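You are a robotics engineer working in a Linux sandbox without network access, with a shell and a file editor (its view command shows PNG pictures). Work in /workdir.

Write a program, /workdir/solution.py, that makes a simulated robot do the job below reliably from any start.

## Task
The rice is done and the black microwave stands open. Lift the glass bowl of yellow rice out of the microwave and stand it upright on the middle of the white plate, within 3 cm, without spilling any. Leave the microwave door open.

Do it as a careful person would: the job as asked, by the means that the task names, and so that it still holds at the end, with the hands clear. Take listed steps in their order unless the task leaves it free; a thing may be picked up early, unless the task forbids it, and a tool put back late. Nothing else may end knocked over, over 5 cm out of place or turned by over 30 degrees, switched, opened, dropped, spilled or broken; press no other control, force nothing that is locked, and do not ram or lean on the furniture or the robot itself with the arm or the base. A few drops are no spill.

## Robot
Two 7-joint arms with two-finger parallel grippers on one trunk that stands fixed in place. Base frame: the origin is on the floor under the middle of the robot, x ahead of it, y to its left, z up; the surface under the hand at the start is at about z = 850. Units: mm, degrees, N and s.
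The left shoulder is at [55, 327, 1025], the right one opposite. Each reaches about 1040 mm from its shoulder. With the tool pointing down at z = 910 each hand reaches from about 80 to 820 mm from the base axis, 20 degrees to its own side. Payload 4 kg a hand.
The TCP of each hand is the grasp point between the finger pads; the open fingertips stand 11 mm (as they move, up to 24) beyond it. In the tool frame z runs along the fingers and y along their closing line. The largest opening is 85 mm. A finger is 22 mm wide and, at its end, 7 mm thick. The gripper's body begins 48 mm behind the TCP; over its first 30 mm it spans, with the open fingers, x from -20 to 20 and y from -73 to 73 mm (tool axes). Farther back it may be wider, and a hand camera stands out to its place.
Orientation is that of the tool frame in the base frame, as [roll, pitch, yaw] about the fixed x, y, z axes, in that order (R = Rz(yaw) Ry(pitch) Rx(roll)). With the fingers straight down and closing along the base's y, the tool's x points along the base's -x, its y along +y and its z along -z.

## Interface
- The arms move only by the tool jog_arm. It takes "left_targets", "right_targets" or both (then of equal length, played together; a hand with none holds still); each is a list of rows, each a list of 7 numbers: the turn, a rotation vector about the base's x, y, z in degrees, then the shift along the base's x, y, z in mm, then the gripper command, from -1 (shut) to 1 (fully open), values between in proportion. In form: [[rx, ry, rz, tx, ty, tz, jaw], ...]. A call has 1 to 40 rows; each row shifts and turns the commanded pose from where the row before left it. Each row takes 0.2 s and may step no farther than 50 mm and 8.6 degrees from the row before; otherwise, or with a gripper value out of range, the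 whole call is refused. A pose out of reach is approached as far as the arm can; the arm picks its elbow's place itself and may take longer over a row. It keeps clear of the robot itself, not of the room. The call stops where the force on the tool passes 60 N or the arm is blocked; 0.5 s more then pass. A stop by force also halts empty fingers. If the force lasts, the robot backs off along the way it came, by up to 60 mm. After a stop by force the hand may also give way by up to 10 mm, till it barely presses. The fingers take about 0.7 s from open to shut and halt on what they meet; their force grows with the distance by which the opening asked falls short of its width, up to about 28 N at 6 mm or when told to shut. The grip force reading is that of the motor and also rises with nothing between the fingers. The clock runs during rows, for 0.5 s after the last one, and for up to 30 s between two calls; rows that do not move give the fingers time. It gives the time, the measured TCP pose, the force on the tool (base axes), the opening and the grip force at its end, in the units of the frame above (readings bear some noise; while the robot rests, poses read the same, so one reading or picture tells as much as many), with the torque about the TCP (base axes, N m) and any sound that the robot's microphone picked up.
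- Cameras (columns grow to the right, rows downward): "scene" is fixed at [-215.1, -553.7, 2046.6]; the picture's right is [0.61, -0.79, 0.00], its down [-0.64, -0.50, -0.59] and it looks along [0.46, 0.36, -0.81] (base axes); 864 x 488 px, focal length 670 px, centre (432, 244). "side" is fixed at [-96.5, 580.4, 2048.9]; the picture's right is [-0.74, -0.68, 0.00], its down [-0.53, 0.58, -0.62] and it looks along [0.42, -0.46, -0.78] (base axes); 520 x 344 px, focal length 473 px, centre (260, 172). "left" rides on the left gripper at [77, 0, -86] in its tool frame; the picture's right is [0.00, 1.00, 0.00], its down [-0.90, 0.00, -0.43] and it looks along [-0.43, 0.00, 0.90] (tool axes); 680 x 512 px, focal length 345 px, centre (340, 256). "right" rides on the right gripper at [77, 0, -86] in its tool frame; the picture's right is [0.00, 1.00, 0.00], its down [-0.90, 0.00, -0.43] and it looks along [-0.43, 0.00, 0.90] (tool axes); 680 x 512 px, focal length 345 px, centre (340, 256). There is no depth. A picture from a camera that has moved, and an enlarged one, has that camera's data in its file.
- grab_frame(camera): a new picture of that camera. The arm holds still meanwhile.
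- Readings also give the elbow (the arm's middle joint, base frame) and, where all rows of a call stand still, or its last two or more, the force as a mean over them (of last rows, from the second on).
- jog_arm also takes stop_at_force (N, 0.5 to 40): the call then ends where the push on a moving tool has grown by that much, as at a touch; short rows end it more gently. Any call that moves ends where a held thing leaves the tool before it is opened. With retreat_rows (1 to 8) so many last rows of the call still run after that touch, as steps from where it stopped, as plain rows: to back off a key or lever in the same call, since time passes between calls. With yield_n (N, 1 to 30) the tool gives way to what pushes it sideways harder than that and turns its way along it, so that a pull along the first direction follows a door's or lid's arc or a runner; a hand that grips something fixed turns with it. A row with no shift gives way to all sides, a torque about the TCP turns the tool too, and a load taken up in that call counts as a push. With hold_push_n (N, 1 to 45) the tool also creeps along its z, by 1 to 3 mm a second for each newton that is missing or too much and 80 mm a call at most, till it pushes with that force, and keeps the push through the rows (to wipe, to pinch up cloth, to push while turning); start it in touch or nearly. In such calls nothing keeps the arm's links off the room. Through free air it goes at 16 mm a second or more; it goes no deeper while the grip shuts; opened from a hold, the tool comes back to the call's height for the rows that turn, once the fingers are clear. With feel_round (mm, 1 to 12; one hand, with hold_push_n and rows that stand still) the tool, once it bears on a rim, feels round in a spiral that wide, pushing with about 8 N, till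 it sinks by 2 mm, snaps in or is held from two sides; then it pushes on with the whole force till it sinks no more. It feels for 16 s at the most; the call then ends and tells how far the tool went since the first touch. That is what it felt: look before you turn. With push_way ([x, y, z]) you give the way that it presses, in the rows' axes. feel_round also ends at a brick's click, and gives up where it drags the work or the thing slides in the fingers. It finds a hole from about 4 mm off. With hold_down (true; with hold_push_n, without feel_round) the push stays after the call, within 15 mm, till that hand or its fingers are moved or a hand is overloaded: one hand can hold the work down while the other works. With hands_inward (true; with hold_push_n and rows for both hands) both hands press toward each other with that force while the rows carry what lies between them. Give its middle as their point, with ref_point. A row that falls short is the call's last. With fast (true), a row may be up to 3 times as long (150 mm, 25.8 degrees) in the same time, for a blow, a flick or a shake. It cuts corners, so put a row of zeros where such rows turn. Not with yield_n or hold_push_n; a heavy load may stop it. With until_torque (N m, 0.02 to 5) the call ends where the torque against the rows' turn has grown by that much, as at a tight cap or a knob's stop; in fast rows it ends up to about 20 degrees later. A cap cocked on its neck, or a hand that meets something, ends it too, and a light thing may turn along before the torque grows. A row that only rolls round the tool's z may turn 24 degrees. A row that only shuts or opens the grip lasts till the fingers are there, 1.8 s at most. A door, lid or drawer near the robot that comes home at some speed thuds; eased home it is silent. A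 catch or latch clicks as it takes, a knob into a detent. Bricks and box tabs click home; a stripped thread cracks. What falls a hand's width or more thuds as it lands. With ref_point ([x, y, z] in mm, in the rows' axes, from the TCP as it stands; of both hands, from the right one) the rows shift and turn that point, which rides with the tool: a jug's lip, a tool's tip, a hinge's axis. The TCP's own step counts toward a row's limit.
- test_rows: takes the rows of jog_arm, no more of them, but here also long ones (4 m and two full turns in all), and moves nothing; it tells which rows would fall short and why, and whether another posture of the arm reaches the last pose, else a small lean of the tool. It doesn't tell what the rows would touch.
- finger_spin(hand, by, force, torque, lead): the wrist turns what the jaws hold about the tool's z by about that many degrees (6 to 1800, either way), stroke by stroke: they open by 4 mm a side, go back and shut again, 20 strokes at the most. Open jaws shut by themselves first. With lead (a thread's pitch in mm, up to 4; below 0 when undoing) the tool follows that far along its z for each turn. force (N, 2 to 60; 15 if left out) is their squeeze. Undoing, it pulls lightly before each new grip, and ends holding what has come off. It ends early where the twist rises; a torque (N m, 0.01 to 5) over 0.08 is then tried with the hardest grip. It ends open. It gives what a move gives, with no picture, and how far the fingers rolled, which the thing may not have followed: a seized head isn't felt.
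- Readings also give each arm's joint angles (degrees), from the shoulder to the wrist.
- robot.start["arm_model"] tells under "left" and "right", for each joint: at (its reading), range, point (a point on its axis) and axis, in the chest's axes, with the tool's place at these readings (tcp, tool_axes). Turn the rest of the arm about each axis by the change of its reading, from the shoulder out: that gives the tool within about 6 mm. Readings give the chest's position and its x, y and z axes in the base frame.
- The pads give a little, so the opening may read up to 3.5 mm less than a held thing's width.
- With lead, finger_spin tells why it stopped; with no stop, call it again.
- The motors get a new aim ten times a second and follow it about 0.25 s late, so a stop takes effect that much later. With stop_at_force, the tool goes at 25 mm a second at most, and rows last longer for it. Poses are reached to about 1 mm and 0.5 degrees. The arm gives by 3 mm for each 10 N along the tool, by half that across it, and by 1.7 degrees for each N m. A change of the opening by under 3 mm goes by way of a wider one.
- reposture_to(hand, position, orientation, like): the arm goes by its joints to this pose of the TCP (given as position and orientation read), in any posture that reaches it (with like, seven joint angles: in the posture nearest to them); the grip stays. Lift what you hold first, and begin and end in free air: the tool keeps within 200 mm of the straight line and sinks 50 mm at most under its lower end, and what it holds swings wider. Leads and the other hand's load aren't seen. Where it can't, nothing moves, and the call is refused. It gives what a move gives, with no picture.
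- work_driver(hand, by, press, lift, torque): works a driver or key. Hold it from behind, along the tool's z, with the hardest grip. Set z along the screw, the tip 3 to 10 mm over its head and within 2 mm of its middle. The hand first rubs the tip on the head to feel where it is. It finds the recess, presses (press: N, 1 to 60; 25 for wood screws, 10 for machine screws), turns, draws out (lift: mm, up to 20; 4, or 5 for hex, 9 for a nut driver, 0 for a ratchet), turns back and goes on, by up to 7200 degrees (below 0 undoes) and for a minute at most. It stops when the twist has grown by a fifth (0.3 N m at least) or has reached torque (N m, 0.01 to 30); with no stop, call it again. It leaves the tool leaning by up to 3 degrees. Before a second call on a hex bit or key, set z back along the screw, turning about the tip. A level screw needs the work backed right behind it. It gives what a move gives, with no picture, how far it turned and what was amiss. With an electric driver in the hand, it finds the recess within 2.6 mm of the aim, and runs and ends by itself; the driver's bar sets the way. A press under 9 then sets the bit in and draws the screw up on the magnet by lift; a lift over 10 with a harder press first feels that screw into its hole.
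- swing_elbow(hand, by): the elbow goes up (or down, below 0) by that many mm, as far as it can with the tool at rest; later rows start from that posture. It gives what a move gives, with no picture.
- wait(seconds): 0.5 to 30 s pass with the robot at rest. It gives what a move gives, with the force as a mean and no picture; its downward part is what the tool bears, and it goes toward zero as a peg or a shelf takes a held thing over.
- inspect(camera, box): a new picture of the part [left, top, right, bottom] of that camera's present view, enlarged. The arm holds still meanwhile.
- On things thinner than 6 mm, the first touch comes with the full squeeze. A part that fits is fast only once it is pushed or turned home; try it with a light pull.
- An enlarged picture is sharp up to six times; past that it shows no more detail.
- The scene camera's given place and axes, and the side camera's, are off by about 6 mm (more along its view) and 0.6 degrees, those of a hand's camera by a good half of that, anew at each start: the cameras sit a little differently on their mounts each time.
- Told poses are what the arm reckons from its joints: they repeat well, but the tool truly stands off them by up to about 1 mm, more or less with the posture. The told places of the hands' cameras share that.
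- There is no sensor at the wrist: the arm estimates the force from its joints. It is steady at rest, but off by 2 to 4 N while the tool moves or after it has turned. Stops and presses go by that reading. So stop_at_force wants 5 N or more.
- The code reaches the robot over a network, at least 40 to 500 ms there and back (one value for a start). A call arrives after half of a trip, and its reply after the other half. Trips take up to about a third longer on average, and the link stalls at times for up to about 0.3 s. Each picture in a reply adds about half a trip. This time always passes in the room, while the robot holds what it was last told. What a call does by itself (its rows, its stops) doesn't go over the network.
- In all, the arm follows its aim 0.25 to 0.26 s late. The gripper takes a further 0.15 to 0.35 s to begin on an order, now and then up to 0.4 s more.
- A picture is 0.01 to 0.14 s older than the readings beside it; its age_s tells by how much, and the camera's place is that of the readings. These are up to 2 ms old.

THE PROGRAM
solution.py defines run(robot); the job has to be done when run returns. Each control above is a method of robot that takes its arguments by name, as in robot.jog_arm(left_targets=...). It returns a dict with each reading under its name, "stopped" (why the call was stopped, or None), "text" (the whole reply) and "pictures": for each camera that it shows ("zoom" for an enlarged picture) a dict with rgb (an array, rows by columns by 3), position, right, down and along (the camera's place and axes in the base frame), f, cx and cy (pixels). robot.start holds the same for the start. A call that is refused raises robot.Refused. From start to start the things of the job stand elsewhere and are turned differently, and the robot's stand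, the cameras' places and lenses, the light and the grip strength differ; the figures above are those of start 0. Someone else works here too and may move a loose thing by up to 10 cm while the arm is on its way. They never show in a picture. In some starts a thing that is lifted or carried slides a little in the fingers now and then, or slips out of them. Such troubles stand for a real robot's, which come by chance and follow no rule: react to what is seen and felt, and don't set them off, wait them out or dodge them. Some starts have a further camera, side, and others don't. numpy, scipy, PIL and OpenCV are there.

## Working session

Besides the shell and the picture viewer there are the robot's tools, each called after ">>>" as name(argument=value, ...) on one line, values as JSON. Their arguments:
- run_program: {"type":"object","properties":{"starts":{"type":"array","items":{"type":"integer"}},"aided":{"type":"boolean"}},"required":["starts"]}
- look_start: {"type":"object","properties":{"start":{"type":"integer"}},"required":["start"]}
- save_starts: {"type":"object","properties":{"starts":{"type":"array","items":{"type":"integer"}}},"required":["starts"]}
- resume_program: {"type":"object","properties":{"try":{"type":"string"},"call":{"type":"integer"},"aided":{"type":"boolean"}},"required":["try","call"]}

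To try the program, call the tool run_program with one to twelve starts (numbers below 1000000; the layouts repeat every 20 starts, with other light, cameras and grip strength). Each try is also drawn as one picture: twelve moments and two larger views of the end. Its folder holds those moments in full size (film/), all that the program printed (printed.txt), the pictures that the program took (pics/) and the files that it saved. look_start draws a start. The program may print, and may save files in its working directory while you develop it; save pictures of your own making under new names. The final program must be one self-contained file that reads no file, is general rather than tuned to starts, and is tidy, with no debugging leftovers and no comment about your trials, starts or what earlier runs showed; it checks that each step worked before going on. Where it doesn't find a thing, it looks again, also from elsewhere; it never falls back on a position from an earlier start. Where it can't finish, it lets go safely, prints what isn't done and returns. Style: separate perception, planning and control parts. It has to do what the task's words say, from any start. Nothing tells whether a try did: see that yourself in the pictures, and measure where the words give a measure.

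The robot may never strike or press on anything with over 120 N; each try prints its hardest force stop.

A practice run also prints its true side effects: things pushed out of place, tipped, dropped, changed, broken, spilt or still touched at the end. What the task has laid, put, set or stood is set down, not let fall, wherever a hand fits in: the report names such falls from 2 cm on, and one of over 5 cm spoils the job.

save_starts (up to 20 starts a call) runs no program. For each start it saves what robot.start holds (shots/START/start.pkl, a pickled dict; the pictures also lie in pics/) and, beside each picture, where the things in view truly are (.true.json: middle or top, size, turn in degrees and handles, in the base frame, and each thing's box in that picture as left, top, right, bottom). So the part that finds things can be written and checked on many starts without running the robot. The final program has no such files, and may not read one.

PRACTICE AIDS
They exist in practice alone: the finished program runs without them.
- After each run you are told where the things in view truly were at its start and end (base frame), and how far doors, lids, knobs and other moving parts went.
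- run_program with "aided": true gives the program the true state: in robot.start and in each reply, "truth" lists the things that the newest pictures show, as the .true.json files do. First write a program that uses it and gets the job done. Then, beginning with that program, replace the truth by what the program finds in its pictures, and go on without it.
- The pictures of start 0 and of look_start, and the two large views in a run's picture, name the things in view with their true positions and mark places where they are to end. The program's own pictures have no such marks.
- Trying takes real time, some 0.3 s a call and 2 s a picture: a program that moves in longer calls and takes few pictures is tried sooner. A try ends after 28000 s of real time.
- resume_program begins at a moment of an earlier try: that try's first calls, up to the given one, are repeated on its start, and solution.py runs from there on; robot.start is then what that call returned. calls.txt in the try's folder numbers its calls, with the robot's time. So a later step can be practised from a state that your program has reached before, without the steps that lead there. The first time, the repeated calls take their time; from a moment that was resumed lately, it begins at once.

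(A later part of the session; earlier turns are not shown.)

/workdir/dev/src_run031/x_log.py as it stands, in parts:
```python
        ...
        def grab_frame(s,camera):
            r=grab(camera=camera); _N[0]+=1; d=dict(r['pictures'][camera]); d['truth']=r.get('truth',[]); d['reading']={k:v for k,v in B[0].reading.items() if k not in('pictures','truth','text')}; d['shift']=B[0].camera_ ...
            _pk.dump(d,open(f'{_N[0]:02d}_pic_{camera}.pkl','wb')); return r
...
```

>>> run_program(starts=[80,81,82,83,84,85,86,87,88,89])

```text
start 80: the program ran to its end; ended at 122 s after 80 calls; force stops 0; side effects: none; picture: runs/032_start80/film.png
truly, at the start (base frame, mm): glass rice bowl middle [689.0, 293.0, 937.0], turned -90.0 degrees; side plate top [322.0, -385.0, 856.0], turned 87.0 degrees; mug middle [501.0, -487.0, 899.0], turned -90.0 degrees; microwave door middle [313.0, 518.0, 997.0], turned to 95.0 degrees (shut 0.0, open 100.0); counter mat middle [676.0, -344.0, 851.0], its own corners [[475.0, -43.0, 851.0], [477.0, -639.0, 851.0], [879.0, -642.0, 851.0], [877.0, -46.0, 851.0]], 100% lying open; side plate middle [322.0, -385.0, 860.0], turned 87.0 degrees; microwave low power button middle [495.0, 59.0, 1043.0], slid to -0.0 (shut 0.0, open 1.0); glass turntable middle [689.0, 293.0, 910.0], turned -90.0 degrees; turntable carrier middle [689.0, 293.0, 899.0], turned to -0.0 degrees (shut 0.0, open 90.0); microwave medium power button middle [495.0, 31.0, 1043.0], slid to -0.0 (shut 0.0, open 1.0); microwave high power button middle [495.0, 3.0, 1043.0], slid to -0.0 (shut 0.0, open 1.0); microwave middle [681.0, 244.0, 990.0], turned -90.0 degrees
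truly, at the end (base frame, mm): glass rice bowl middle [322.0, -387.0, 884.0], turned -142.0 degrees; side plate top [322.0, -385.0, 856.0], turned 87.0 degrees; side plate middle [322.0, -385.0, 860.0], turned 87.0 degrees; mug middle [501.0, -487.0, 899.0], turned -90.0 degrees; microwave high power button middle [495.0, 4.0, 1043.0], slid to -0.0 (shut 0.0, open 1.0); microwave 10 s button middle [495.0, 11.0, 994.0], slid to -0.0 (shut 0.0, open 1.0); microwave start button middle [495.0, 11.0, 961.0], slid to -0.0 (shut 0.0, open 1.0); microwave medium power button middle [495.0, 32.0, 1043.0], slid to -0.0 (shut 0.0, open 1.0); microwave 1 min button middle [495.0, 53.0, 994.0], slid to -0.0 (shut 0.0, open 1.0); microwave stop button middle [495.0, 53.0, 961.0], slid to -0.0 (shut 0.0, open 1.0); microwave low power button middle [495.0, 60.0, 1043.0], slid to -0.0 (shut 0.0, open 1.0); counter mat middle [676.0, -344.0, 851.0], its own corners [[475.0, -43.0, 851.0], [477.0, -639.0, 851.0], [879.0, -642.0, 851.0], [877.0, -46.0, 851.0]], 100% lying open
truly, parts that move: microwave door turns from 0 (shut) to 100 (open) degrees: 95 at the start, 95 to 95 on the way, 95 at the end; microwave low power button slides from 0 (shut) to 1 (open) mm: -0 at the start, -0 to -0 on the way, -0 at the end; turntable carrier turns from 0 (shut) to 90 (open) degrees: -0 at the start, -0 to 0.4 on the way, 0.4 at the end; microwave medium power button slides from 0 (shut) to 1 (open) mm: -0 at the start, -0 to -0 on the way, -0 at the end; microwave high power button slides from 0 (shut) to 1 (open) mm: -0 at the start, -0 to -0 on the way, -0 at the end; microwave 1 min button slides from 0 (shut) to 1 (open) mm: -0 at the start, -0 to -0 on the way, -0 at the end; microwave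 stop button slides from 0 (shut) to 1 (open) mm: -0 at the start, -0 to -0 on the way, -0 at the end; microwave 10 s button slides from 0 (shut) to 1 (open) mm: -0 at the start, -0 to -0 on the way, -0 at the end
Done: the bowl stands on the plate, 2 mm from its middle.

start 81: the program ran to its end; ended at 126 s after 80 calls; force stops 0; side effects: none; picture: runs/032_start81/film.png
truly, at the start (base frame, mm): side plate top [297.0, -319.0, 856.0], turned -89.0 degrees; mug middle [501.0, -487.0, 899.0], turned -90.0 degrees; microwave door middle [313.0, 518.0, 997.0], turned to 95.0 degrees (shut 0.0, open 100.0); counter mat middle [676.0, -344.0, 851.0], its own corners [[475.0, -43.0, 851.0], [477.0, -639.0, 851.0], [879.0, -642.0, 851.0], [877.0, -46.0, 851.0]], 100% lying open; side plate middle [297.0, -319.0, 860.0], turned -89.0 degrees; microwave low power button middle [495.0, 59.0, 1043.0], slid to -0.0 (shut 0.0, open 1.0); microwave 1 min button middle [495.0, 52.0, 994.0], slid to -0.0 (shut 0.0, open 1.0); microwave stop button middle [495.0, 52.0, 961.0], slid to -0.0 (shut 0.0, open 1.0); glass turntable middle [689.0, 293.0, 910.0], turned -90.0 degrees; turntable carrier middle [689.0, 293.0, 899.0], turned to -0.0 degrees (shut 0.0, open 90.0); microwave medium power button middle [495.0, 31.0, 1043.0], slid to -0.0 (shut 0.0, open 1.0); microwave high power button middle [495.0, 3.0, 1043.0], slid to -0.0 (shut 0.0, open 1.0); microwave 10 s button middle [495.0, 10.0, 994.0], slid to -0.0 (shut 0.0, open 1.0); microwave start button middle [495.0, 10.0, 961.0], slid to -0.0 (shut 0.0, open 1.0); microwave middle [681.0, 244.0, 990.0], turned -90.0 degrees
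truly, at the end (base frame, mm): glass rice bowl middle [295.0, -320.0, 884.0], turned -159.0 degrees; side plate top [297.0, -319.0, 856.0], turned -89.0 degrees; side plate middle [297.0, -319.0, 860.0], turned -89.0 degrees; mug middle [501.0, -487.0, 899.0], turned -90.0 degrees; microwave high power button middle [495.0, 4.0, 1043.0], slid to -0.0 (shut 0.0, open 1.0); microwave 10 s button middle [495.0, 11.0, 994.0], slid to -0.0 (shut 0.0, open 1.0); microwave start button middle [495.0, 11.0, 961.0], slid to -0.0 (shut 0.0, open 1.0); microwave medium power button middle [495.0, 32.0, 1043.0], slid to -0.0 (shut 0.0, open 1.0); microwave 1 min button middle [495.0, 53.0, 994.0], slid to -0.0 (shut 0.0, open 1.0); microwave stop button middle [495.0, 53.0, 961.0], slid to -0.0 (shut 0.0, open 1.0); microwave low power button middle [495.0, 60.0, 1043.0], slid to -0.0 (shut 0.0, open 1.0); torn sachet corner middle [238.0, -35.0, 639.0], turned -86.0 degrees
truly, parts that move: microwave door turns from 0 (shut) to 100 (open) degrees: 95 at the start, 95 to 95 on the way, 95 at the end; microwave low power button slides from 0 (shut) to 1 (open) mm: -0 at the start, -0 to -0 on the way, -0 at the end; microwave 1 min button slides from 0 (shut) to 1 (open) mm: -0 at the start, -0 to -0 on the way, -0 at the end; microwave stop button slides from 0 (shut) to 1 (open) mm: -0 at the start, -0 to -0 on the way, -0 at the end; turntable carrier turns from 0 (shut) to 90 (open) degrees: -0 at the start, -0.6 to -0 on the way, -0.4 at the end; microwave medium power button slides from 0 (shut) to 1 (open) mm: -0 at the start, -0 to -0 on the way, -0 at the end; microwave high power button slides from 0 (shut) to 1 (open) mm: -0 at the start, -0 to -0 on the way, -0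 at the end; microwave 10 s button slides from 0 (shut) to 1 (open) mm: -0 at the start, -0 to -0 on the way, -0 at the end
Done: the bowl stands on the plate, 1 mm from its middle.

start 82: the program ran to its end; ended at 108 s after 77 calls; force stops 0; side effects: none; picture: runs/032_start82/film.png
truly, at the start (base frame, mm): glass rice bowl middle [739.0, 243.0, 937.0], turned -90.0 degrees; side plate top [370.0, -350.0, 856.0], turned 92.0 degrees; microwave door middle [363.0, 468.0, 997.0], turned to 95.0 degrees (shut 0.0, open 100.0); microwave high power button middle [545.0, -47.0, 1043.0], slid to -0.0 (shut 0.0, open 1.0); glass turntable middle [739.0, 243.0, 910.0], turned -90.0 degrees; turntable carrier middle [739.0, 243.0, 899.0], turned to -0.0 degrees (shut 0.0, open 90.0); microwave medium power button middle [545.0, -19.0, 1043.0], slid to -0.0 (shut 0.0, open 1.0); microwave 10 s button middle [545.0, -40.0, 994.0], slid to -0.0 (shut 0.0, open 1.0); microwave low power button middle [545.0, 9.0, 1043.0], slid to -0.0 (shut 0.0, open 1.0); microwave start button middle [545.0, -40.0, 961.0], slid to -0.0 (shut 0.0, open 1.0); microwave 1 min button middle [545.0, 2.0, 994.0], slid to -0.0 (shut 0.0, open 1.0); microwave stop button middle [545.0, 2.0, 961.0], slid to -0.0 (shut 0.0, open 1.0); microwave middle [731.0, 194.0, 990.0], turned -90.0 degrees; side plate middle [370.0, -350.0, 860.0], turned 92.0 degrees
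truly, at the end (base frame, mm): glass rice bowl middle [369.0, -353.0, 884.0], turned -146.0 degrees; side plate top [370.0, -350.0, 856.0], turned 91.0 degrees; side plate middle [370.0, -350.0, 860.0], turned 91.0 degrees; mug middle [551.0, -537.0, 899.0], turned -90.0 degrees; microwave high power button middle [545.0, -46.0, 1043.0], slid to -0.0 (shut 0.0, open 1.0); microwave 10 s button middle [545.0, -39.0, 994.0], slid to -0.0 (shut 0.0, open 1.0); microwave start button middle [545.0, -39.0, 961.0], slid to -0.0 (shut 0.0, open 1.0); microwave medium power button middle [545.0, -18.0, 1043.0], slid to -0.0 (shut 0.0, open 1.0); microwave 1 min button middle [545.0, 3.0, 994.0], slid to -0.0 (shut 0.0, open 1.0); microwave stop button middle [545.0, 3.0, 961.0], slid to -0.0 (shut 0.0, open 1.0); microwave low power button middle [545.0, 10.0, 1043.0], slid to -0.0 (shut 0.0, open 1.0); counter mat middle [726.0, -394.0, 851.0], its own corners [[525.0, -93.0, 851.0], [527.0, -689.0, 851.0], [929.0, -692.0, 851.0], [927.0, -96.0, 851.0]], 100% lying open
truly, parts that move: microwave door turns from 0 (shut) to 100 (open) degrees: 95 at the start, 95 to 95 on the way, 95 at the end; microwave high power button slides from 0 (shut) to 1 (open) mm: -0 at the start, -0 to -0 on the way, -0 at the end; turntable carrier turns from 0 (shut) to 90 (open) degrees: -0 at the start, -1.1 to 0.7 on the way, -1.1 at the end; microwave medium power button slides from 0 (shut) to 1 (open) mm: -0 at the start, -0 to -0 on the way, -0 at the end; microwave 10 s button slides from 0 (shut) to 1 (open) mm: -0 at the start, -0 to -0 on the way, -0 at the end; microwave low power button slides from 0 (shut) to 1 (open) mm: -0 at the start, -0 to -0 on the way, -0 at the end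; microwave start button slides from 0 (shut) to 1 (open) mm: -0 at the start, -0 to -0 on the way, -0 at the end; microwave 1 min button slides from 0 (shut) to 1 (open) mm: -0 at the start, -0 to -0 on the way, -0 at the end
Done: the bowl stands on the plate, 2 mm from its middle.

start 83: the program ran to its end; ended at 163 s after 82 calls; force stops 0; side effects: none; picture: runs/032_start83/film.png
truly, at the start (base frame, mm): glass rice bowl middle [889.0, 193.0, 937.0], turned -90.0 degrees; side plate top [522.0, -315.0, 856.0], turned 24.0 degrees; side plate middle [522.0, -315.0, 860.0], turned 24.0 degrees; microwave door middle [513.0, 418.0, 997.0], turned to 95.0 degrees (shut 0.0, open 100.0); microwave high power button middle [695.0, -97.0, 1043.0], slid to -0.0 (shut 0.0, open 1.0); microwave medium power button middle [695.0, -69.0, 1043.0], slid to -0.0 (shut 0.0, open 1.0); microwave 10 s button middle [695.0, -90.0, 994.0], slid to -0.0 (shut 0.0, open 1.0); microwave low power button middle [695.0, -41.0, 1043.0], slid to -0.0 (shut 0.0, open 1.0); microwave start button middle [695.0, -90.0, 961.0], slid to -0.0 (shut 0.0, open 1.0); microwave 1 min button middle [695.0, -48.0, 994.0], slid to -0.0 (shut 0.0, open 1.0); microwave stop button middle [695.0, -48.0, 961.0], slid to -0.0 (shut 0.0, open 1.0)
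truly, at the end (base frame, mm): glass rice bowl middle [522.0, -317.0, 884.0], turned -140.0 degrees; side plate top [522.0, -315.0, 856.0], turned 24.0 degrees; side plate middle [522.0, -315.0, 860.0], turned 24.0 degrees; microwave 10 s button middle [695.0, -89.0, 994.0], slid to -0.0 (shut 0.0, open 1.0); microwave high power button middle [695.0, -96.0, 1043.0], slid to -0.0 (shut 0.0, open 1.0); microwave start button middle [695.0, -89.0, 961.0], slid to -0.0 (shut 0.0, open 1.0); microwave medium power button middle [695.0, -68.0, 1043.0], slid to -0.0 (shut 0.0, open 1.0); microwave 1 min button middle [695.0, -47.0, 994.0], slid to -0.0 (shut 0.0, open 1.0); microwave stop button middle [695.0, -47.0, 961.0], slid to -0.0 (shut 0.0, open 1.0); microwave low power button middle [695.0, -40.0, 1043.0], slid to -0.0 (shut 0.0, open 1.0); mug middle [701.0, -587.0, 899.0], turned -90.0 degrees; torn sachet corner middle [438.0, -135.0, 639.0], turned -86.0 degrees
truly, parts that move: microwave door turns from 0 (shut) to 100 (open) degrees: 95 at the start, 95 to 95 on the way, 95 at the end; microwave high power button slides from 0 (shut) to 1 (open) mm: -0 at the start, -0 to -0 on the way, -0 at the end; microwave medium power button slides from 0 (shut) to 1 (open) mm: -0 at the start, -0 to -0 on the way, -0 at the end; microwave 10 s button slides from 0 (shut) to 1 (open) mm: -0 at the start, -0 to -0 on the way, -0 at the end; microwave low power button slides from 0 (shut) to 1 (open) mm: -0 at the start, -0 to -0 on the way, -0 at the end; microwave start button slides from 0 (shut) to 1 (open) mm: -0 at the start, -0 to -0 on the way, -0 at the end; microwave 1 min button slides from 0 (shut) to 1 (open) mm: -0 at the start, -0 to -0 on the way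, -0 at the end; microwave stop button slides from 0 (shut) to 1 (open) mm: -0 at the start, -0 to -0 on the way, -0 at the end
Done: the bowl stands on the plate, 2 mm from its middle.

start 84: the program ran to its end; ended at 150 s after 102 calls; force stops 0; side effects: none; picture: runs/032_start84/film.png
truly, at the start (base frame, mm): glass rice bowl middle [740.0, 343.0, 937.0], turned -90.0 degrees; side plate top [375.0, -341.0, 856.0], turned 2.0 degrees; microwave door middle [365.0, 569.0, 997.0], turned to 94.7 degrees (shut 0.0, open 100.0); side plate middle [375.0, -341.0, 860.0], turned 2.0 degrees; microwave high power button middle [544.0, 55.0, 1043.0], slid to -0.0 (shut 0.0, open 1.0); microwave 10 s button middle [544.0, 62.0, 994.0], slid to -0.0 (shut 0.0, open 1.0); microwave medium power button middle [545.0, 83.0, 1043.0], slid to -0.0 (shut 0.0, open 1.0); microwave start button middle [544.0, 62.0, 961.0], slid to -0.0 (shut 0.0, open 1.0); microwave low power button middle [545.0, 111.0, 1043.0], slid to -0.0 (shut 0.0, open 1.0); microwave 1 min button middle [545.0, 104.0, 994.0], slid to -0.0 (shut 0.0, open 1.0); microwave stop button middle [545.0, 104.0, 961.0], slid to -0.0 (shut 0.0, open 1.0); mug middle [551.0, -437.0, 899.0], turned -90.0 degrees
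truly, at the end (base frame, mm): glass rice bowl middle [374.0, -343.0, 884.0], turned -73.0 degrees; side plate top [375.0, -341.0, 856.0], turned 2.0 degrees; side plate middle [375.0, -341.0, 860.0], turned 2.0 degrees; mug middle [551.0, -437.0, 899.0], turned -90.0 degrees; microwave high power button middle [544.0, 55.0, 1043.0], slid to -0.0 (shut 0.0, open 1.0); microwave 10 s button middle [544.0, 62.0, 994.0], slid to -0.0 (shut 0.0, open 1.0); microwave start button middle [544.0, 62.0, 961.0], slid to -0.0 (shut 0.0, open 1.0); microwave medium power button middle [545.0, 83.0, 1043.0], slid to -0.0 (shut 0.0, open 1.0); microwave 1 min button middle [545.0, 104.0, 994.0], slid to -0.0 (shut 0.0, open 1.0); microwave stop button middle [545.0, 104.0, 961.0], slid to -0.0 (shut 0.0, open 1.0); microwave low power button middle [545.0, 111.0, 1043.0], slid to -0.0 (shut 0.0, open 1.0); counter mat middle [726.0, -294.0, 851.0], its own corners [[525.0, 7.0, 851.0], [527.0, -589.0, 851.0], [929.0, -592.0, 851.0], [927.0, 4.0, 851.0]], 100% lying open
truly, parts that move: microwave door turns from 0 (shut) to 100 (open) degrees: 94.7 at the start, 94.7 to 94.7 on the way, 94.7 at the end; microwave high power button slides from 0 (shut) to 1 (open) mm: -0 at the start, -0 to -0 on the way, -0 at the end; microwave 10 s button slides from 0 (shut) to 1 (open) mm: -0 at the start, -0 to -0 on the way, -0 at the end; microwave medium power button slides from 0 (shut) to 1 (open) mm: -0 at the start, -0 to -0 on the way, -0 at the end; microwave start button slides from 0 (shut) to 1 (open) mm: -0 at the start, -0 to -0 on the way, -0 at the end; microwave low power button slides from 0 (shut) to 1 (open) mm: -0 at the start, -0 to -0 on the way, -0 at the end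; microwave 1 min button slides from 0 (shut) to 1 (open) mm: -0 at the start, -0 to -0 on the way, -0 at the end; microwave stop button slides from 0 (shut) to 1 (open) mm: -0 at the start, -0 to -0 on the way, -0 at the end
Done: the bowl stands on the plate, 0 mm from its middle.

start 85: the program ran to its end; ended at 114 s after 75 calls; force stops 0; side effects: none; picture: runs/032_start85/film.png
truly, at the start (base frame, mm): glass rice bowl middle [889.0, 193.0, 937.0], turned -90.0 degrees; side plate top [507.0, -201.0, 856.0], turned 179.0 degrees; side plate middle [507.0, -201.0, 860.0], turned 179.0 degrees; microwave door middle [513.0, 418.0, 997.0], turned to 95.0 degrees (shut 0.0, open 100.0); microwave high power button middle [695.0, -97.0, 1043.0], slid to -0.0 (shut 0.0, open 1.0); microwave medium power button middle [695.0, -69.0, 1043.0], slid to -0.0 (shut 0.0, open 1.0); microwave 10 s button middle [695.0, -90.0, 994.0], slid to -0.0 (shut 0.0, open 1.0); microwave low power button middle [695.0, -41.0, 1043.0], slid to -0.0 (shut 0.0, open 1.0); microwave start button middle [695.0, -90.0, 961.0], slid to -0.0 (shut 0.0, open 1.0); microwave 1 min button middle [695.0, -48.0, 994.0], slid to -0.0 (shut 0.0, open 1.0); microwave stop button middle [695.0, -48.0, 961.0], slid to -0.0 (shut 0.0, open 1.0)
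truly, at the end (base frame, mm): glass rice bowl middle [506.0, -201.0, 884.0], turned -128.0 degrees; side plate top [507.0, -201.0, 856.0], turned 178.0 degrees; side plate middle [507.0, -201.0, 860.0], turned 178.0 degrees; microwave high power button middle [695.0, -97.0, 1043.0], slid to -0.0 (shut 0.0, open 1.0); microwave 10 s button middle [695.0, -90.0, 994.0], slid to -0.0 (shut 0.0, open 1.0); microwave start button middle [695.0, -89.0, 961.0], slid to -0.0 (shut 0.0, open 1.0); microwave 1 min button middle [695.0, -48.0, 994.0], slid to -0.0 (shut 0.0, open 1.0); microwave medium power button middle [695.0, -69.0, 1043.0], slid to -0.0 (shut 0.0, open 1.0); microwave stop button middle [695.0, -47.0, 961.0], slid to -0.0 (shut 0.0, open 1.0); microwave low power button middle [695.0, -41.0, 1043.0], slid to -0.0 (shut 0.0, open 1.0); mug middle [701.0, -587.0, 899.0], turned -90.0 degrees
truly, parts that move: microwave door turns from 0 (shut) to 100 (open) degrees: 95 at the start, 95 to 95 on the way, 95 at the end; microwave high power button slides from 0 (shut) to 1 (open) mm: -0 at the start, -0 to -0 on the way, -0 at the end; microwave medium power button slides from 0 (shut) to 1 (open) mm: -0 at the start, -0 to -0 on the way, -0 at the end; microwave 10 s button slides from 0 (shut) to 1 (open) mm: -0 at the start, -0 to -0 on the way, -0 at the end; microwave low power button slides from 0 (shut) to 1 (open) mm: -0 at the start, -0 to -0 on the way, -0 at the end; microwave start button slides from 0 (shut) to 1 (open) mm: -0 at the start, -0 to -0 on the way, -0 at the end; microwave 1 min button slides from 0 (shut) to 1 (open) mm: -0 at the start, -0 to -0 on the way, -0 at the end; microwave stop button slides from 0 (shut) to 1 (open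) mm: -0 at the start, -0 to -0 on the way, -0 at the end
Done: the bowl stands on the plate, 0 mm from its middle.

start 86: the program ran to its end; ended at 122 s after 71 calls; force stops 0; side effects: none; picture: runs/032_start86/film.png
truly, at the start (base frame, mm): glass rice bowl middle [789.0, 193.0, 937.0], turned -90.0 degrees; side plate top [426.0, -241.0, 856.0], turned 159.0 degrees; microwave high power button middle [595.0, -97.0, 1043.0], slid to -0.0 (shut 0.0, open 1.0); microwave low power button middle [595.0, -41.0, 1043.0], slid to -0.0 (shut 0.0, open 1.0); microwave medium power button middle [595.0, -69.0, 1043.0], slid to -0.0 (shut 0.0, open 1.0); microwave 1 min button middle [595.0, -48.0, 994.0], slid to -0.0 (shut 0.0, open 1.0); microwave 10 s button middle [595.0, -90.0, 994.0], slid to -0.0 (shut 0.0, open 1.0); microwave stop button middle [595.0, -48.0, 961.0], slid to -0.0 (shut 0.0, open 1.0); microwave door middle [413.0, 418.0, 997.0], turned to 95.0 degrees (shut 0.0, open 100.0); microwave start button middle [595.0, -90.0, 961.0], slid to -0.0 (shut 0.0, open 1.0); side plate middle [426.0, -241.0, 860.0], turned 159.0 degrees
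truly, at the end (base frame, mm): glass rice bowl middle [425.0, -244.0, 884.0], turned -141.0 degrees; side plate top [426.0, -241.0, 856.0], turned 159.0 degrees; side plate middle [426.0, -241.0, 860.0], turned 159.0 degrees; microwave 10 s button middle [595.0, -90.0, 994.0], slid to -0.0 (shut 0.0, open 1.0); microwave start button middle [595.0, -90.0, 961.0], slid to -0.0 (shut 0.0, open 1.0); microwave high power button middle [595.0, -97.0, 1043.0], slid to -0.0 (shut 0.0, open 1.0); microwave medium power button middle [595.0, -69.0, 1043.0], slid to -0.0 (shut 0.0, open 1.0); microwave 1 min button middle [595.0, -48.0, 994.0], slid to -0.0 (shut 0.0, open 1.0); microwave stop button middle [595.0, -48.0, 961.0], slid to -0.0 (shut 0.0, open 1.0); microwave low power button middle [595.0, -41.0, 1043.0], slid to -0.0 (shut 0.0, open 1.0); mug middle [601.0, -587.0, 899.0], turned -90.0 degrees
truly, parts that move: microwave high power button slides from 0 (shut) to 1 (open) mm: -0 at the start, -0 to -0 on the way, -0 at the end; microwave low power button slides from 0 (shut) to 1 (open) mm: -0 at the start, -0 to -0 on the way, -0 at the end; microwave medium power button slides from 0 (shut) to 1 (open) mm: -0 at the start, -0 to -0 on the way, -0 at the end; microwave 1 min button slides from 0 (shut) to 1 (open) mm: -0 at the start, -0 to -0 on the way, -0 at the end; microwave 10 s button slides from 0 (shut) to 1 (open) mm: -0 at the start, -0 to -0 on the way, -0 at the end; microwave stop button slides from 0 (shut) to 1 (open) mm: -0 at the start, -0 to -0 on the way, -0 at the end; microwave door turns from 0 (shut) to 100 (open) degrees: 95 at the start, 95 to 95 on the way, 95 at the end; microwave start button slides from 0 (shut) to 1 (open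) mm: -0 at the start, -0 to -0 on the way, -0 at the end
Done: the bowl stands on the plate, 2 mm from its middle.

start 87: the program ran to its end; ended at 122 s after 77 calls; force stops 0; side effects: none; picture: runs/032_start87/film.png
truly, at the start (base frame, mm): glass rice bowl middle [689.0, 243.0, 937.0], turned -90.0 degrees; side plate top [467.0, -177.0, 857.0], turned 179.0 degrees; microwave door middle [313.0, 468.0, 997.0], turned to 95.0 degrees (shut 0.0, open 100.0); side plate middle [467.0, -177.0, 861.0], turned 179.0 degrees; mug middle [500.0, -537.0, 899.0], turned -90.0 degrees; counter mat middle [676.0, -395.0, 851.0], its own corners [[475.0, -94.0, 851.0], [477.0, -689.0, 851.0], [879.0, -692.0, 851.0], [877.0, -96.0, 851.0]], 100% lying open; microwave high power button middle [495.0, -47.0, 1043.0], slid to -0.0 (shut 0.0, open 1.0); microwave 10 s button middle [495.0, -40.0, 994.0], slid to -0.0 (shut 0.0, open 1.0); microwave start button middle [495.0, -40.0, 961.0], slid to -0.0 (shut 0.0, open 1.0); microwave medium power button middle [495.0, -19.0, 1043.0], slid to -0.0 (shut 0.0, open 1.0); glass turntable middle [689.0, 243.0, 910.0], turned -90.0 degrees; microwave 1 min button middle [495.0, 2.0, 994.0], slid to -0.0 (shut 0.0, open 1.0); microwave stop button middle [495.0, 2.0, 961.0], slid to -0.0 (shut 0.0, open 1.0); turntable carrier middle [689.0, 243.0, 899.0], turned to -0.0 degrees (shut 0.0, open 90.0); microwave low power button middle [495.0, 9.0, 1043.0], slid to -0.0 (shut 0.0, open 1.0); microwave middle [681.0, 194.0, 990.0], turned -90.0 degrees
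truly, at the end (base frame, mm): glass rice bowl middle [469.0, -176.0, 885.0], turned -118.0 degrees; side plate top [467.0, -177.0, 857.0], turned 179.0 degrees; microwave 10 s button middle [495.0, -39.0, 994.0], slid to -0.0 (shut 0.0, open 1.0); microwave start button middle [495.0, -39.0, 961.0], slid to -0.0 (shut 0.0, open 1.0); microwave high power button middle [495.0, -46.0, 1043.0], slid to -0.0 (shut 0.0, open 1.0); microwave medium power button middle [495.0, -18.0, 1043.0], slid to -0.0 (shut 0.0, open 1.0); microwave 1 min button middle [495.0, 3.0, 994.0], slid to -0.0 (shut 0.0, open 1.0); microwave stop button middle [495.0, 3.0, 961.0], slid to -0.0 (shut 0.0, open 1.0); microwave low power button middle [495.0, 10.0, 1043.0], slid to -0.0 (shut 0.0, open 1.0); side plate middle [467.0, -177.0, 861.0], turned 179.0 degrees; mug middle [500.0, -537.0, 899.0], turned -90.0 degrees; counter mat middle [676.0, -395.0, 851.0], its own corners [[475.0, -94.0, 851.0], [477.0, -689.0, 851.0], [879.0, -692.0, 851.0], [877.0, -96.0, 851.0]], 100% lying open; microwave middle [681.0, 195.0, 990.0], turned -90.0 degrees
truly, parts that move: microwave door turns from 0 (shut) to 100 (open) degrees: 95 at the start, 95 to 95 on the way, 95 at the end; microwave high power button slides from 0 (shut) to 1 (open) mm: -0 at the start, -0 to -0 on the way, -0 at the end; microwave 10 s button slides from 0 (shut) to 1 (open) mm: -0 at the start, -0 to -0 on the way, -0 at the end; microwave start button slides from 0 (shut) to 1 (open) mm: -0 at the start, -0 to -0 on the way, -0 at the end; microwave medium power button slides from 0 (shut) to 1 (open) mm: -0 at the start, -0 to -0 on the way, -0 at the end; microwave 1 min button slides from 0 (shut) to 1 (open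) mm: -0 at the start, -0 to -0 on the way, -0 at the end; microwave stop button slides from 0 (shut) to 1 (open) mm: -0 at the start, -0 to -0 on the way, -0 at the end; turntable carrier turns from 0 (shut) to 90 (open) degrees: -0 at the start, -0.2 to 1.7 on the way, 1.1 at the end
Done: the bowl stands on the plate, 2 mm from its middle.

start 88: the program ran to its end; ended at 119 s after 77 calls; force stops 0; side effects: none; picture: runs/032_start88/film.png
truly, at the start (base frame, mm): glass rice bowl middle [739.0, 243.0, 937.0], turned -90.0 degrees; side plate top [386.0, -331.0, 856.0], turned -15.0 degrees; microwave door middle [363.0, 468.0, 997.0], turned to 95.0 degrees (shut 0.0, open 100.0); glass turntable middle [739.0, 243.0, 910.0], turned -90.0 degrees; turntable carrier middle [739.0, 243.0, 899.0], turned to -0.0 degrees (shut 0.0, open 90.0); microwave high power button middle [545.0, -47.0, 1043.0], slid to -0.0 (shut 0.0, open 1.0); microwave medium power button middle [545.0, -19.0, 1043.0], slid to -0.0 (shut 0.0, open 1.0); microwave 10 s button middle [545.0, -40.0, 994.0], slid to -0.0 (shut 0.0, open 1.0); side plate middle [386.0, -331.0, 860.0], turned -15.0 degrees; microwave low power button middle [545.0, 9.0, 1043.0], slid to -0.0 (shut 0.0, open 1.0); microwave middle [731.0, 194.0, 990.0], turned -90.0 degrees; microwave start button middle [545.0, -40.0, 961.0], slid to -0.0 (shut 0.0, open 1.0); microwave 1 min button middle [545.0, 2.0, 994.0], slid to -0.0 (shut 0.0, open 1.0); microwave stop button middle [545.0, 2.0, 961.0], slid to -0.0 (shut 0.0, open 1.0)
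truly, at the end (base frame, mm): glass rice bowl middle [384.0, -334.0, 884.0], turned -134.0 degrees; side plate top [386.0, -331.0, 856.0], turned -15.0 degrees; side plate middle [386.0, -331.0, 860.0], turned -15.0 degrees; microwave high power button middle [545.0, -47.0, 1043.0], slid to -0.0 (shut 0.0, open 1.0); microwave 10 s button middle [545.0, -40.0, 994.0], slid to -0.0 (shut 0.0, open 1.0); microwave start button middle [545.0, -40.0, 961.0], slid to -0.0 (shut 0.0, open 1.0); mug middle [551.0, -537.0, 899.0], turned -90.0 degrees; microwave medium power button middle [545.0, -19.0, 1043.0], slid to -0.0 (shut 0.0, open 1.0); microwave 1 min button middle [545.0, 2.0, 994.0], slid to -0.0 (shut 0.0, open 1.0); microwave stop button middle [545.0, 2.0, 961.0], slid to -0.0 (shut 0.0, open 1.0); microwave low power button middle [545.0, 9.0, 1043.0], slid to -0.0 (shut 0.0, open 1.0); counter mat middle [725.0, -395.0, 851.0], its own corners [[525.0, -94.0, 851.0], [527.0, -689.0, 851.0], [929.0, -692.0, 851.0], [927.0, -96.0, 851.0]], 100% lying open
truly, parts that move: microwave door turns from 0 (shut) to 100 (open) degrees: 95 at the start, 95 to 95 on the way, 95 at the end; turntable carrier turns from 0 (shut) to 90 (open) degrees: -0 at the start, -0.1 to 0.5 on the way, -0.1 at the end; microwave high power button slides from 0 (shut) to 1 (open) mm: -0 at the start, -0 to -0 on the way, -0 at the end; microwave medium power button slides from 0 (shut) to 1 (open) mm: -0 at the start, -0 to -0 on the way, -0 at the end; microwave 10 s button slides from 0 (shut) to 1 (open) mm: -0 at the start, -0 to -0 on the way, -0 at the end; microwave low power button slides from 0 (shut) to 1 (open) mm: -0 at the start, -0 to -0 on the way, -0 at the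 end; microwave start button slides from 0 (shut) to 1 (open) mm: -0 at the start, -0 to -0 on the way, -0 at the end; microwave 1 min button slides from 0 (shut) to 1 (open) mm: -0 at the start, -0 to -0 on the way, -0 at the end
Done: the bowl stands on the plate, 3 mm from its middle.

start 89: the program ran to its end; ended at 145 s after 79 calls; force stops 0; side effects: none; picture: runs/032_start89/film.png
truly, at the start (base frame, mm): glass rice bowl middle [889.0, 193.0, 937.0], turned -90.0 degrees; side plate top [575.0, -307.0, 856.0], turned 121.0 degrees; microwave door middle [513.0, 418.0, 997.0], turned to 95.0 degrees (shut 0.0, open 100.0); microwave high power button middle [695.0, -97.0, 1043.0], slid to -0.0 (shut 0.0, open 1.0); microwave medium power button middle [695.0, -69.0, 1043.0], slid to -0.0 (shut 0.0, open 1.0); microwave low power button middle [695.0, -41.0, 1043.0], slid to -0.0 (shut 0.0, open 1.0); microwave 10 s button middle [695.0, -90.0, 994.0], slid to -0.0 (shut 0.0, open 1.0); microwave 1 min button middle [695.0, -48.0, 994.0], slid to -0.0 (shut 0.0, open 1.0); microwave start button middle [695.0, -90.0, 961.0], slid to -0.0 (shut 0.0, open 1.0); microwave stop button middle [695.0, -48.0, 961.0], slid to -0.0 (shut 0.0, open 1.0); side plate middle [575.0, -307.0, 860.0], turned 121.0 degrees
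truly, at the end (base frame, mm): glass rice bowl middle [575.0, -309.0, 884.0], turned -134.0 degrees; side plate top [575.0, -307.0, 856.0], turned 121.0 degrees; side plate middle [575.0, -307.0, 860.0], turned 121.0 degrees; microwave 10 s button middle [695.0, -90.0, 994.0], slid to -0.0 (shut 0.0, open 1.0); microwave high power button middle [695.0, -97.0, 1043.0], slid to -0.0 (shut 0.0, open 1.0); microwave start button middle [695.0, -90.0, 961.0], slid to -0.0 (shut 0.0, open 1.0); microwave medium power button middle [695.0, -69.0, 1043.0], slid to -0.0 (shut 0.0, open 1.0); microwave 1 min button middle [695.0, -48.0, 994.0], slid to -0.0 (shut 0.0, open 1.0); microwave stop button middle [695.0, -48.0, 961.0], slid to -0.0 (shut 0.0, open 1.0); microwave low power button middle [695.0, -41.0, 1043.0], slid to -0.0 (shut 0.0, open 1.0); mug middle [701.0, -587.0, 899.0], turned -90.0 degrees; torn sachet corner middle [438.0, -135.0, 639.0], turned -86.0 degrees; counter mat middle [875.0, -445.0, 851.0], its own corners [[675.0, -144.0, 851.0], [677.0, -739.0, 851.0], [1079.0, -742.0, 851.0], [1077.0, -146.0, 851.0]], 100% lying open
truly, parts that move: microwave door turns from 0 (shut) to 100 (open) degrees: 95 at the start, 95 to 95 on the way, 95 at the end; microwave high power button slides from 0 (shut) to 1 (open) mm: -0 at the start, -0 to -0 on the way, -0 at the end; microwave medium power button slides from 0 (shut) to 1 (open) mm: -0 at the start, -0 to -0 on the way, -0 at the end; microwave low power button slides from 0 (shut) to 1 (open) mm: -0 at the start, -0 to -0 on the way, -0 at the end; microwave 10 s button slides from 0 (shut) to 1 (open) mm: -0 at the start, -0 to -0 on the way, -0 at the end; microwave 1 min button slides from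 0 (shut) to 1 (open) mm: -0 at the start, -0 to -0 on the way, -0 at the end; microwave start button slides from 0 (shut) to 1 (open) mm: -0 at the start, -0 to -0 on the way, -0 at the end; microwave stop button slides from 0 (shut) to 1 (open) mm: -0 at the start, -0 to -0 on the way, -0 at the end
Done: the bowl stands on the plate, 1 mm from its middle.
```

View /workdir/runs/031_start72/film.png

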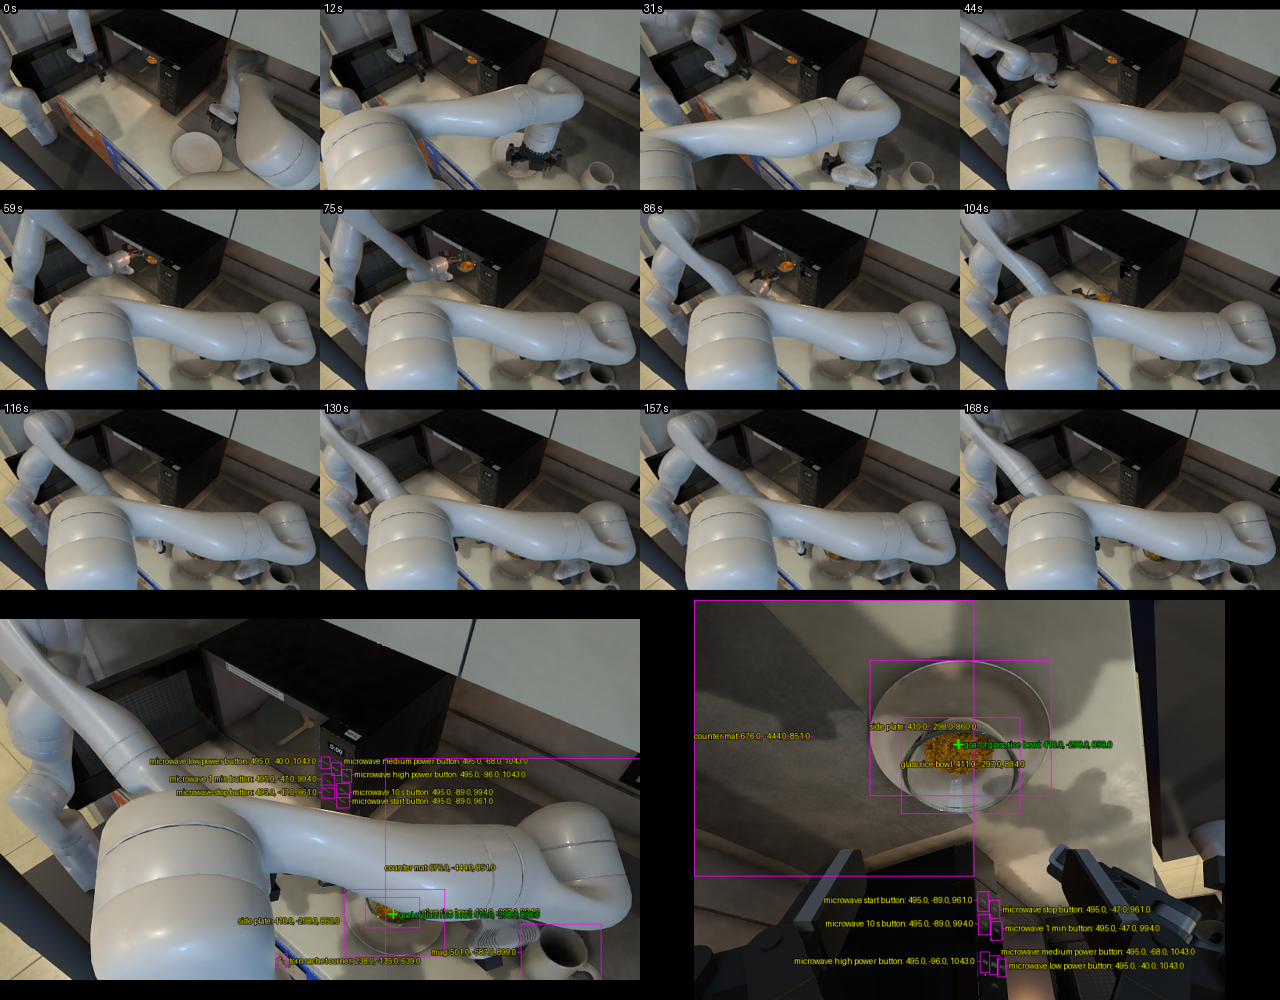

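```bash
cd /workdir; for r in 031_start72 032_start84; do echo $r; awk '{printf "%s:%s:%s ", $1,$2,substr($4,1,4)}' runs/$r/calls.txt | cut -c400-; echo; ls runs/$r/pics | grep png | tr '\n' ' '; echo; done; cat dev/src/x_log.py; cat dev/sum.sh
```

```text
031_start72
og_ 33:66.2:jog_ 34:67.4:jog_ 35:67.7:grab 36:69.7:jog_ 37:70.0:grab 38:72.6:jog_ 39:74.7:jog_ 40:78.6:jog_ 41:80.1:jog_ 42:80.4:grab 43:80.9:grab 44:83.5:jog_ 45:83.8:grab 46:85.8:jog_ 47:86.1:grab 48:90.6:jog_ 49:90.9:grab 50:94.8:jog_ 51:96.8:jog_ 52:98.8:jog_ 53:100.0:jog_ 54:100.3:grab 55:103.5:jog_ 56:103.8:grab 57:104.3:grab 58:106.7:jog_ 59:107.0:grab 60:107.5:grab 61:109.9:jog_ 62:110.2:grab 63:110.7:grab 64:115.9:jog_ 65:116.2:grab 66:116.7:grab 67:117.1:grab 68:118.3:jog_ 69:119.7:jog_ 70:121.7:jog_ 71:123.1:jog_ 72:124.7:jog_ 73:126.8:jog_ 74:129.7:jog_ 75:131.2:jog_ 76:131.5:grab 77:132.0:grab 78:134.2:jog_ 79:134.5:grab 80:136.2:jog_ 81:136.4:grab 82:140.9:jog_ 83:141.2:grab 84:145.3:jog_ 85:147.3:jog_ 86:149.3:jog_ 87:150.6:jog_ 88:150.9:grab 89:151.4:grab 90:153.4:jog_ 91:153.6:grab 92:154.2:grab 93:154.6:grab 94:155.8:jog_ 95:157.2:jog_ 96:160.0:jog_ 97:162.2:jog_ 98:165.2:jog_ 99:166.8:jog_ 100:167.1:grab 101:167.6:grab 

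000_left.png 000_right.png 000_scene.png 000_side.png 020_left.png 023_left.png 025_right.png 028_right.png 030_right.png 031_left.png 034_left.png 036_left.png 039_left.png 045_left.png 048_left.png 055_right.png 056_left.png 058_left.png 061_left.png 063_left.png 070_left.png 073_left.png 074_right.png 076_left.png 077_right.png 080_left.png 081_right.png 084_left.png 085_right.png 086_right.png 097_right.png 098_right.png 100_left.png 102_left.png 105_left.png 111_left.png 112_right.png 114_left.png 115_right.png 116_right.png 125_right.png 126_right.png 
032_start84
ab 33:58.3:jog_ 34:60.1:jog_ 35:62.0:jog_ 36:63.0:jog_ 37:63.1:grab 38:65.0:jog_ 39:65.2:grab 40:67.3:jog_ 41:69.2:jog_ 42:73.2:jog_ 43:74.7:jog_ 44:74.8:grab 45:75.0:grab 46:76.9:jog_ 47:77.0:grab 48:78.8:jog_ 49:79.0:grab 50:83.1:jog_ 51:83.2:grab 52:86.7:jog_ 53:88.5:jog_ 54:90.5:jog_ 55:91.7:jog_ 56:91.8:grab 57:94.8:jog_ 58:94.9:grab 59:95.1:grab 60:97.5:jog_ 61:97.6:grab 62:97.8:grab 63:100.2:jog_ 64:100.4:grab 65:102.5:jog_ 66:103.9:jog_ 67:105.2:jog_ 68:107.4:jog_ 69:110.3:jog_ 70:111.7:jog_ 71:111.8:grab 72:112.0:grab 73:115.7:jog_ 74:115.8:grab 75:117.3:jog_ 76:117.4:grab 77:120.9:jog_ 78:121.0:grab 79:124.2:jog_ 80:126.0:jog_ 81:127.8:jog_ 82:128.9:jog_ 83:129.0:grab 84:129.3:grab 85:131.8:jog_ 86:132.0:grab 87:132.2:grab 88:134.2:jog_ 89:134.3:grab 90:134.6:grab 91:138.1:jog_ 92:138.2:grab 93:138.5:grab 94:138.7:grab 95:139.7:jog_ 96:140.9:jog_ 97:143.5:jog_ 98:145.3:jog_ 99:148.2:jog_ 100:149.6:jog_ 101:149.8:grab 102:150.0:grab 

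000_left.png 000_right.png 000_scene.png 000_side.png 022_left.png 025_left.png 027_right.png 030_right.png 032_right.png 033_left.png 036_left.png 038_left.png 041_left.png 047_left.png 049_left.png 056_right.png 057_left.png 059_left.png 062_left.png 064_left.png 070_left.png 073_left.png 074_right.png 077_left.png 078_right.png 080_left.png 089_right.png 090_left.png 092_left.png 095_left.png 097_left.png 103_left.png 104_right.png 107_left.png 108_right.png 110_left.png 111_right.png 113_left.png 114_right.png 115_right.png 124_right.png 125_right.png 


import pickle as _pk, functools as _ft, traceback as _tb
_LOG=[]; _run=run; _N=[0]
def _fmt(v):
    if isinstance(v,np.ndarray): return str(np.round(v,1).tolist())
    if isinstance(v,(float,np.floating)): return f'{v:.1f}'
    if isinstance(v,(bool,np.bool_,str,type(None))): return str(v)
    return type(v).__name__
def _wrap(cls,name):
    f=getattr(cls,name)
    def g(self,*a,**k):
        r=f(self,*a,**k); b=getattr(self,'body',self)
        x=''
        if name=='holds_firmly': x=f' sag {self.sag:.1f} gap {b.gap()}/{self.firm_gap}'
        if name in('watch_plate','search_plate'): x=' '+_fmt(self.plate)
        if name=='survey_microwave': x=f' {_fmt(self.kitchen.frame.origin)} {self.kitchen.frame.heading:.1f} {[_fmt(v) for v in b.camera_shift.values()]}'
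        if name=='pick_up' and r: x=f' foot {_fmt(self.pick.foot)} h{self.pick.heading:.0f} dip{self.grip.dip} side{self.grip.side} sw{self.pick.swing} gap {self.firm_gap}'
        if name=='move':
            if r: return r
            x=f" {a[0]} {k} {_fmt(b.pose(a[0])[0])} {(b.reading['stopped'] or '')[:90]}"
        _LOG.append(f"{b.reading['t']:.1f} #{_N[0]} {name} -> {_fmt(r)}{x}"); return r
    setattr(cls,name,g)
for _n in 'get_ready survey_microwave search_plate watch_plate see_bowl pick_up holds_firmly centre_over_plate let_go'.split(): _wrap(Job,_n)
_wrap(Body,'move')
def run(robot):
    grab=robot.grab_frame; init=Body.__init__; B=[]
    def _init(self,r): init(self,r); B.append(self)
    Body.__init__=_init
    class R:
        def __getattr__(s,n): return getattr(robot,n)
        def grab_frame(s,camera):
            r=grab(camera=camera); _N[0]+=1; d=dict(r['pictures'][camera]); d['truth']=r.get('truth',[]); d['reading']={k:v for k,v in B[0].reading.items() if k not in('pictures','truth','text')}; d['shift']=B[0].camera_shift.get(camera)
            _pk.dump(d,open(f'{_N[0]:02d}_pic_{camera}.pkl','wb')); return r
    try: _run(R())
    finally: open('log.txt','w').write('\n'.join(_LOG)+'\n')
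#!/bin/bash
# compact log of runs
for d in "$@"; do echo "== $d $(cat $d/printed.txt | tail -1 | cut -c1-140)"; grep -v -e "watch_plate -> True" -e "holds_firmly -> True sag 0.0" -e get_ready -e survey -e search_plate -e centre_over -e "stop_at_force': 6" $d/log.txt | sed 's/see_bowl -> /b/; s/holds_firmly -> /hf /; s/\.0\]/]/g; s/stopped in row/row/' | cut -c1-125 | tr '\n' ';' | cut -c1-2500; echo; done
```

```bash
cd /workdir; python3 - <<'E'
from PIL import Image, ImageDraw
sets=[('031_start72',['070_left','080_left','084_left','086_right','097_right']),('032_start84',['070_left','073_left','077_left','080_left','090_left'])]
W,H=340,256
im=Image.new('RGB',(5*W,2*H))
for r,(d,fs) in enumerate(sets):
    for c,f in enumerate(fs):
        t=Image.open(f'runs/{d}/pics/{f}.png').convert('RGB').resize((W,H)); ImageDraw.Draw(t).text((4,4),d[4:]+' '+f,fill='yellow'); im.paste(t,(c*W,r*H))
im.save('dev/extra_72_84.png')
E
cat > solution.py <<'E'
def run(robot):
    for _ in range(4):
        robot.wait(seconds=30)
    r = robot.grab_frame(camera="scene")
    for name, t in (("start", robot.start), ("end", r)):
        print(name, [x for x in t["truth"] if x["name"] in ("microwave", "microwave start button")])
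E
```

```text
(no output)
```

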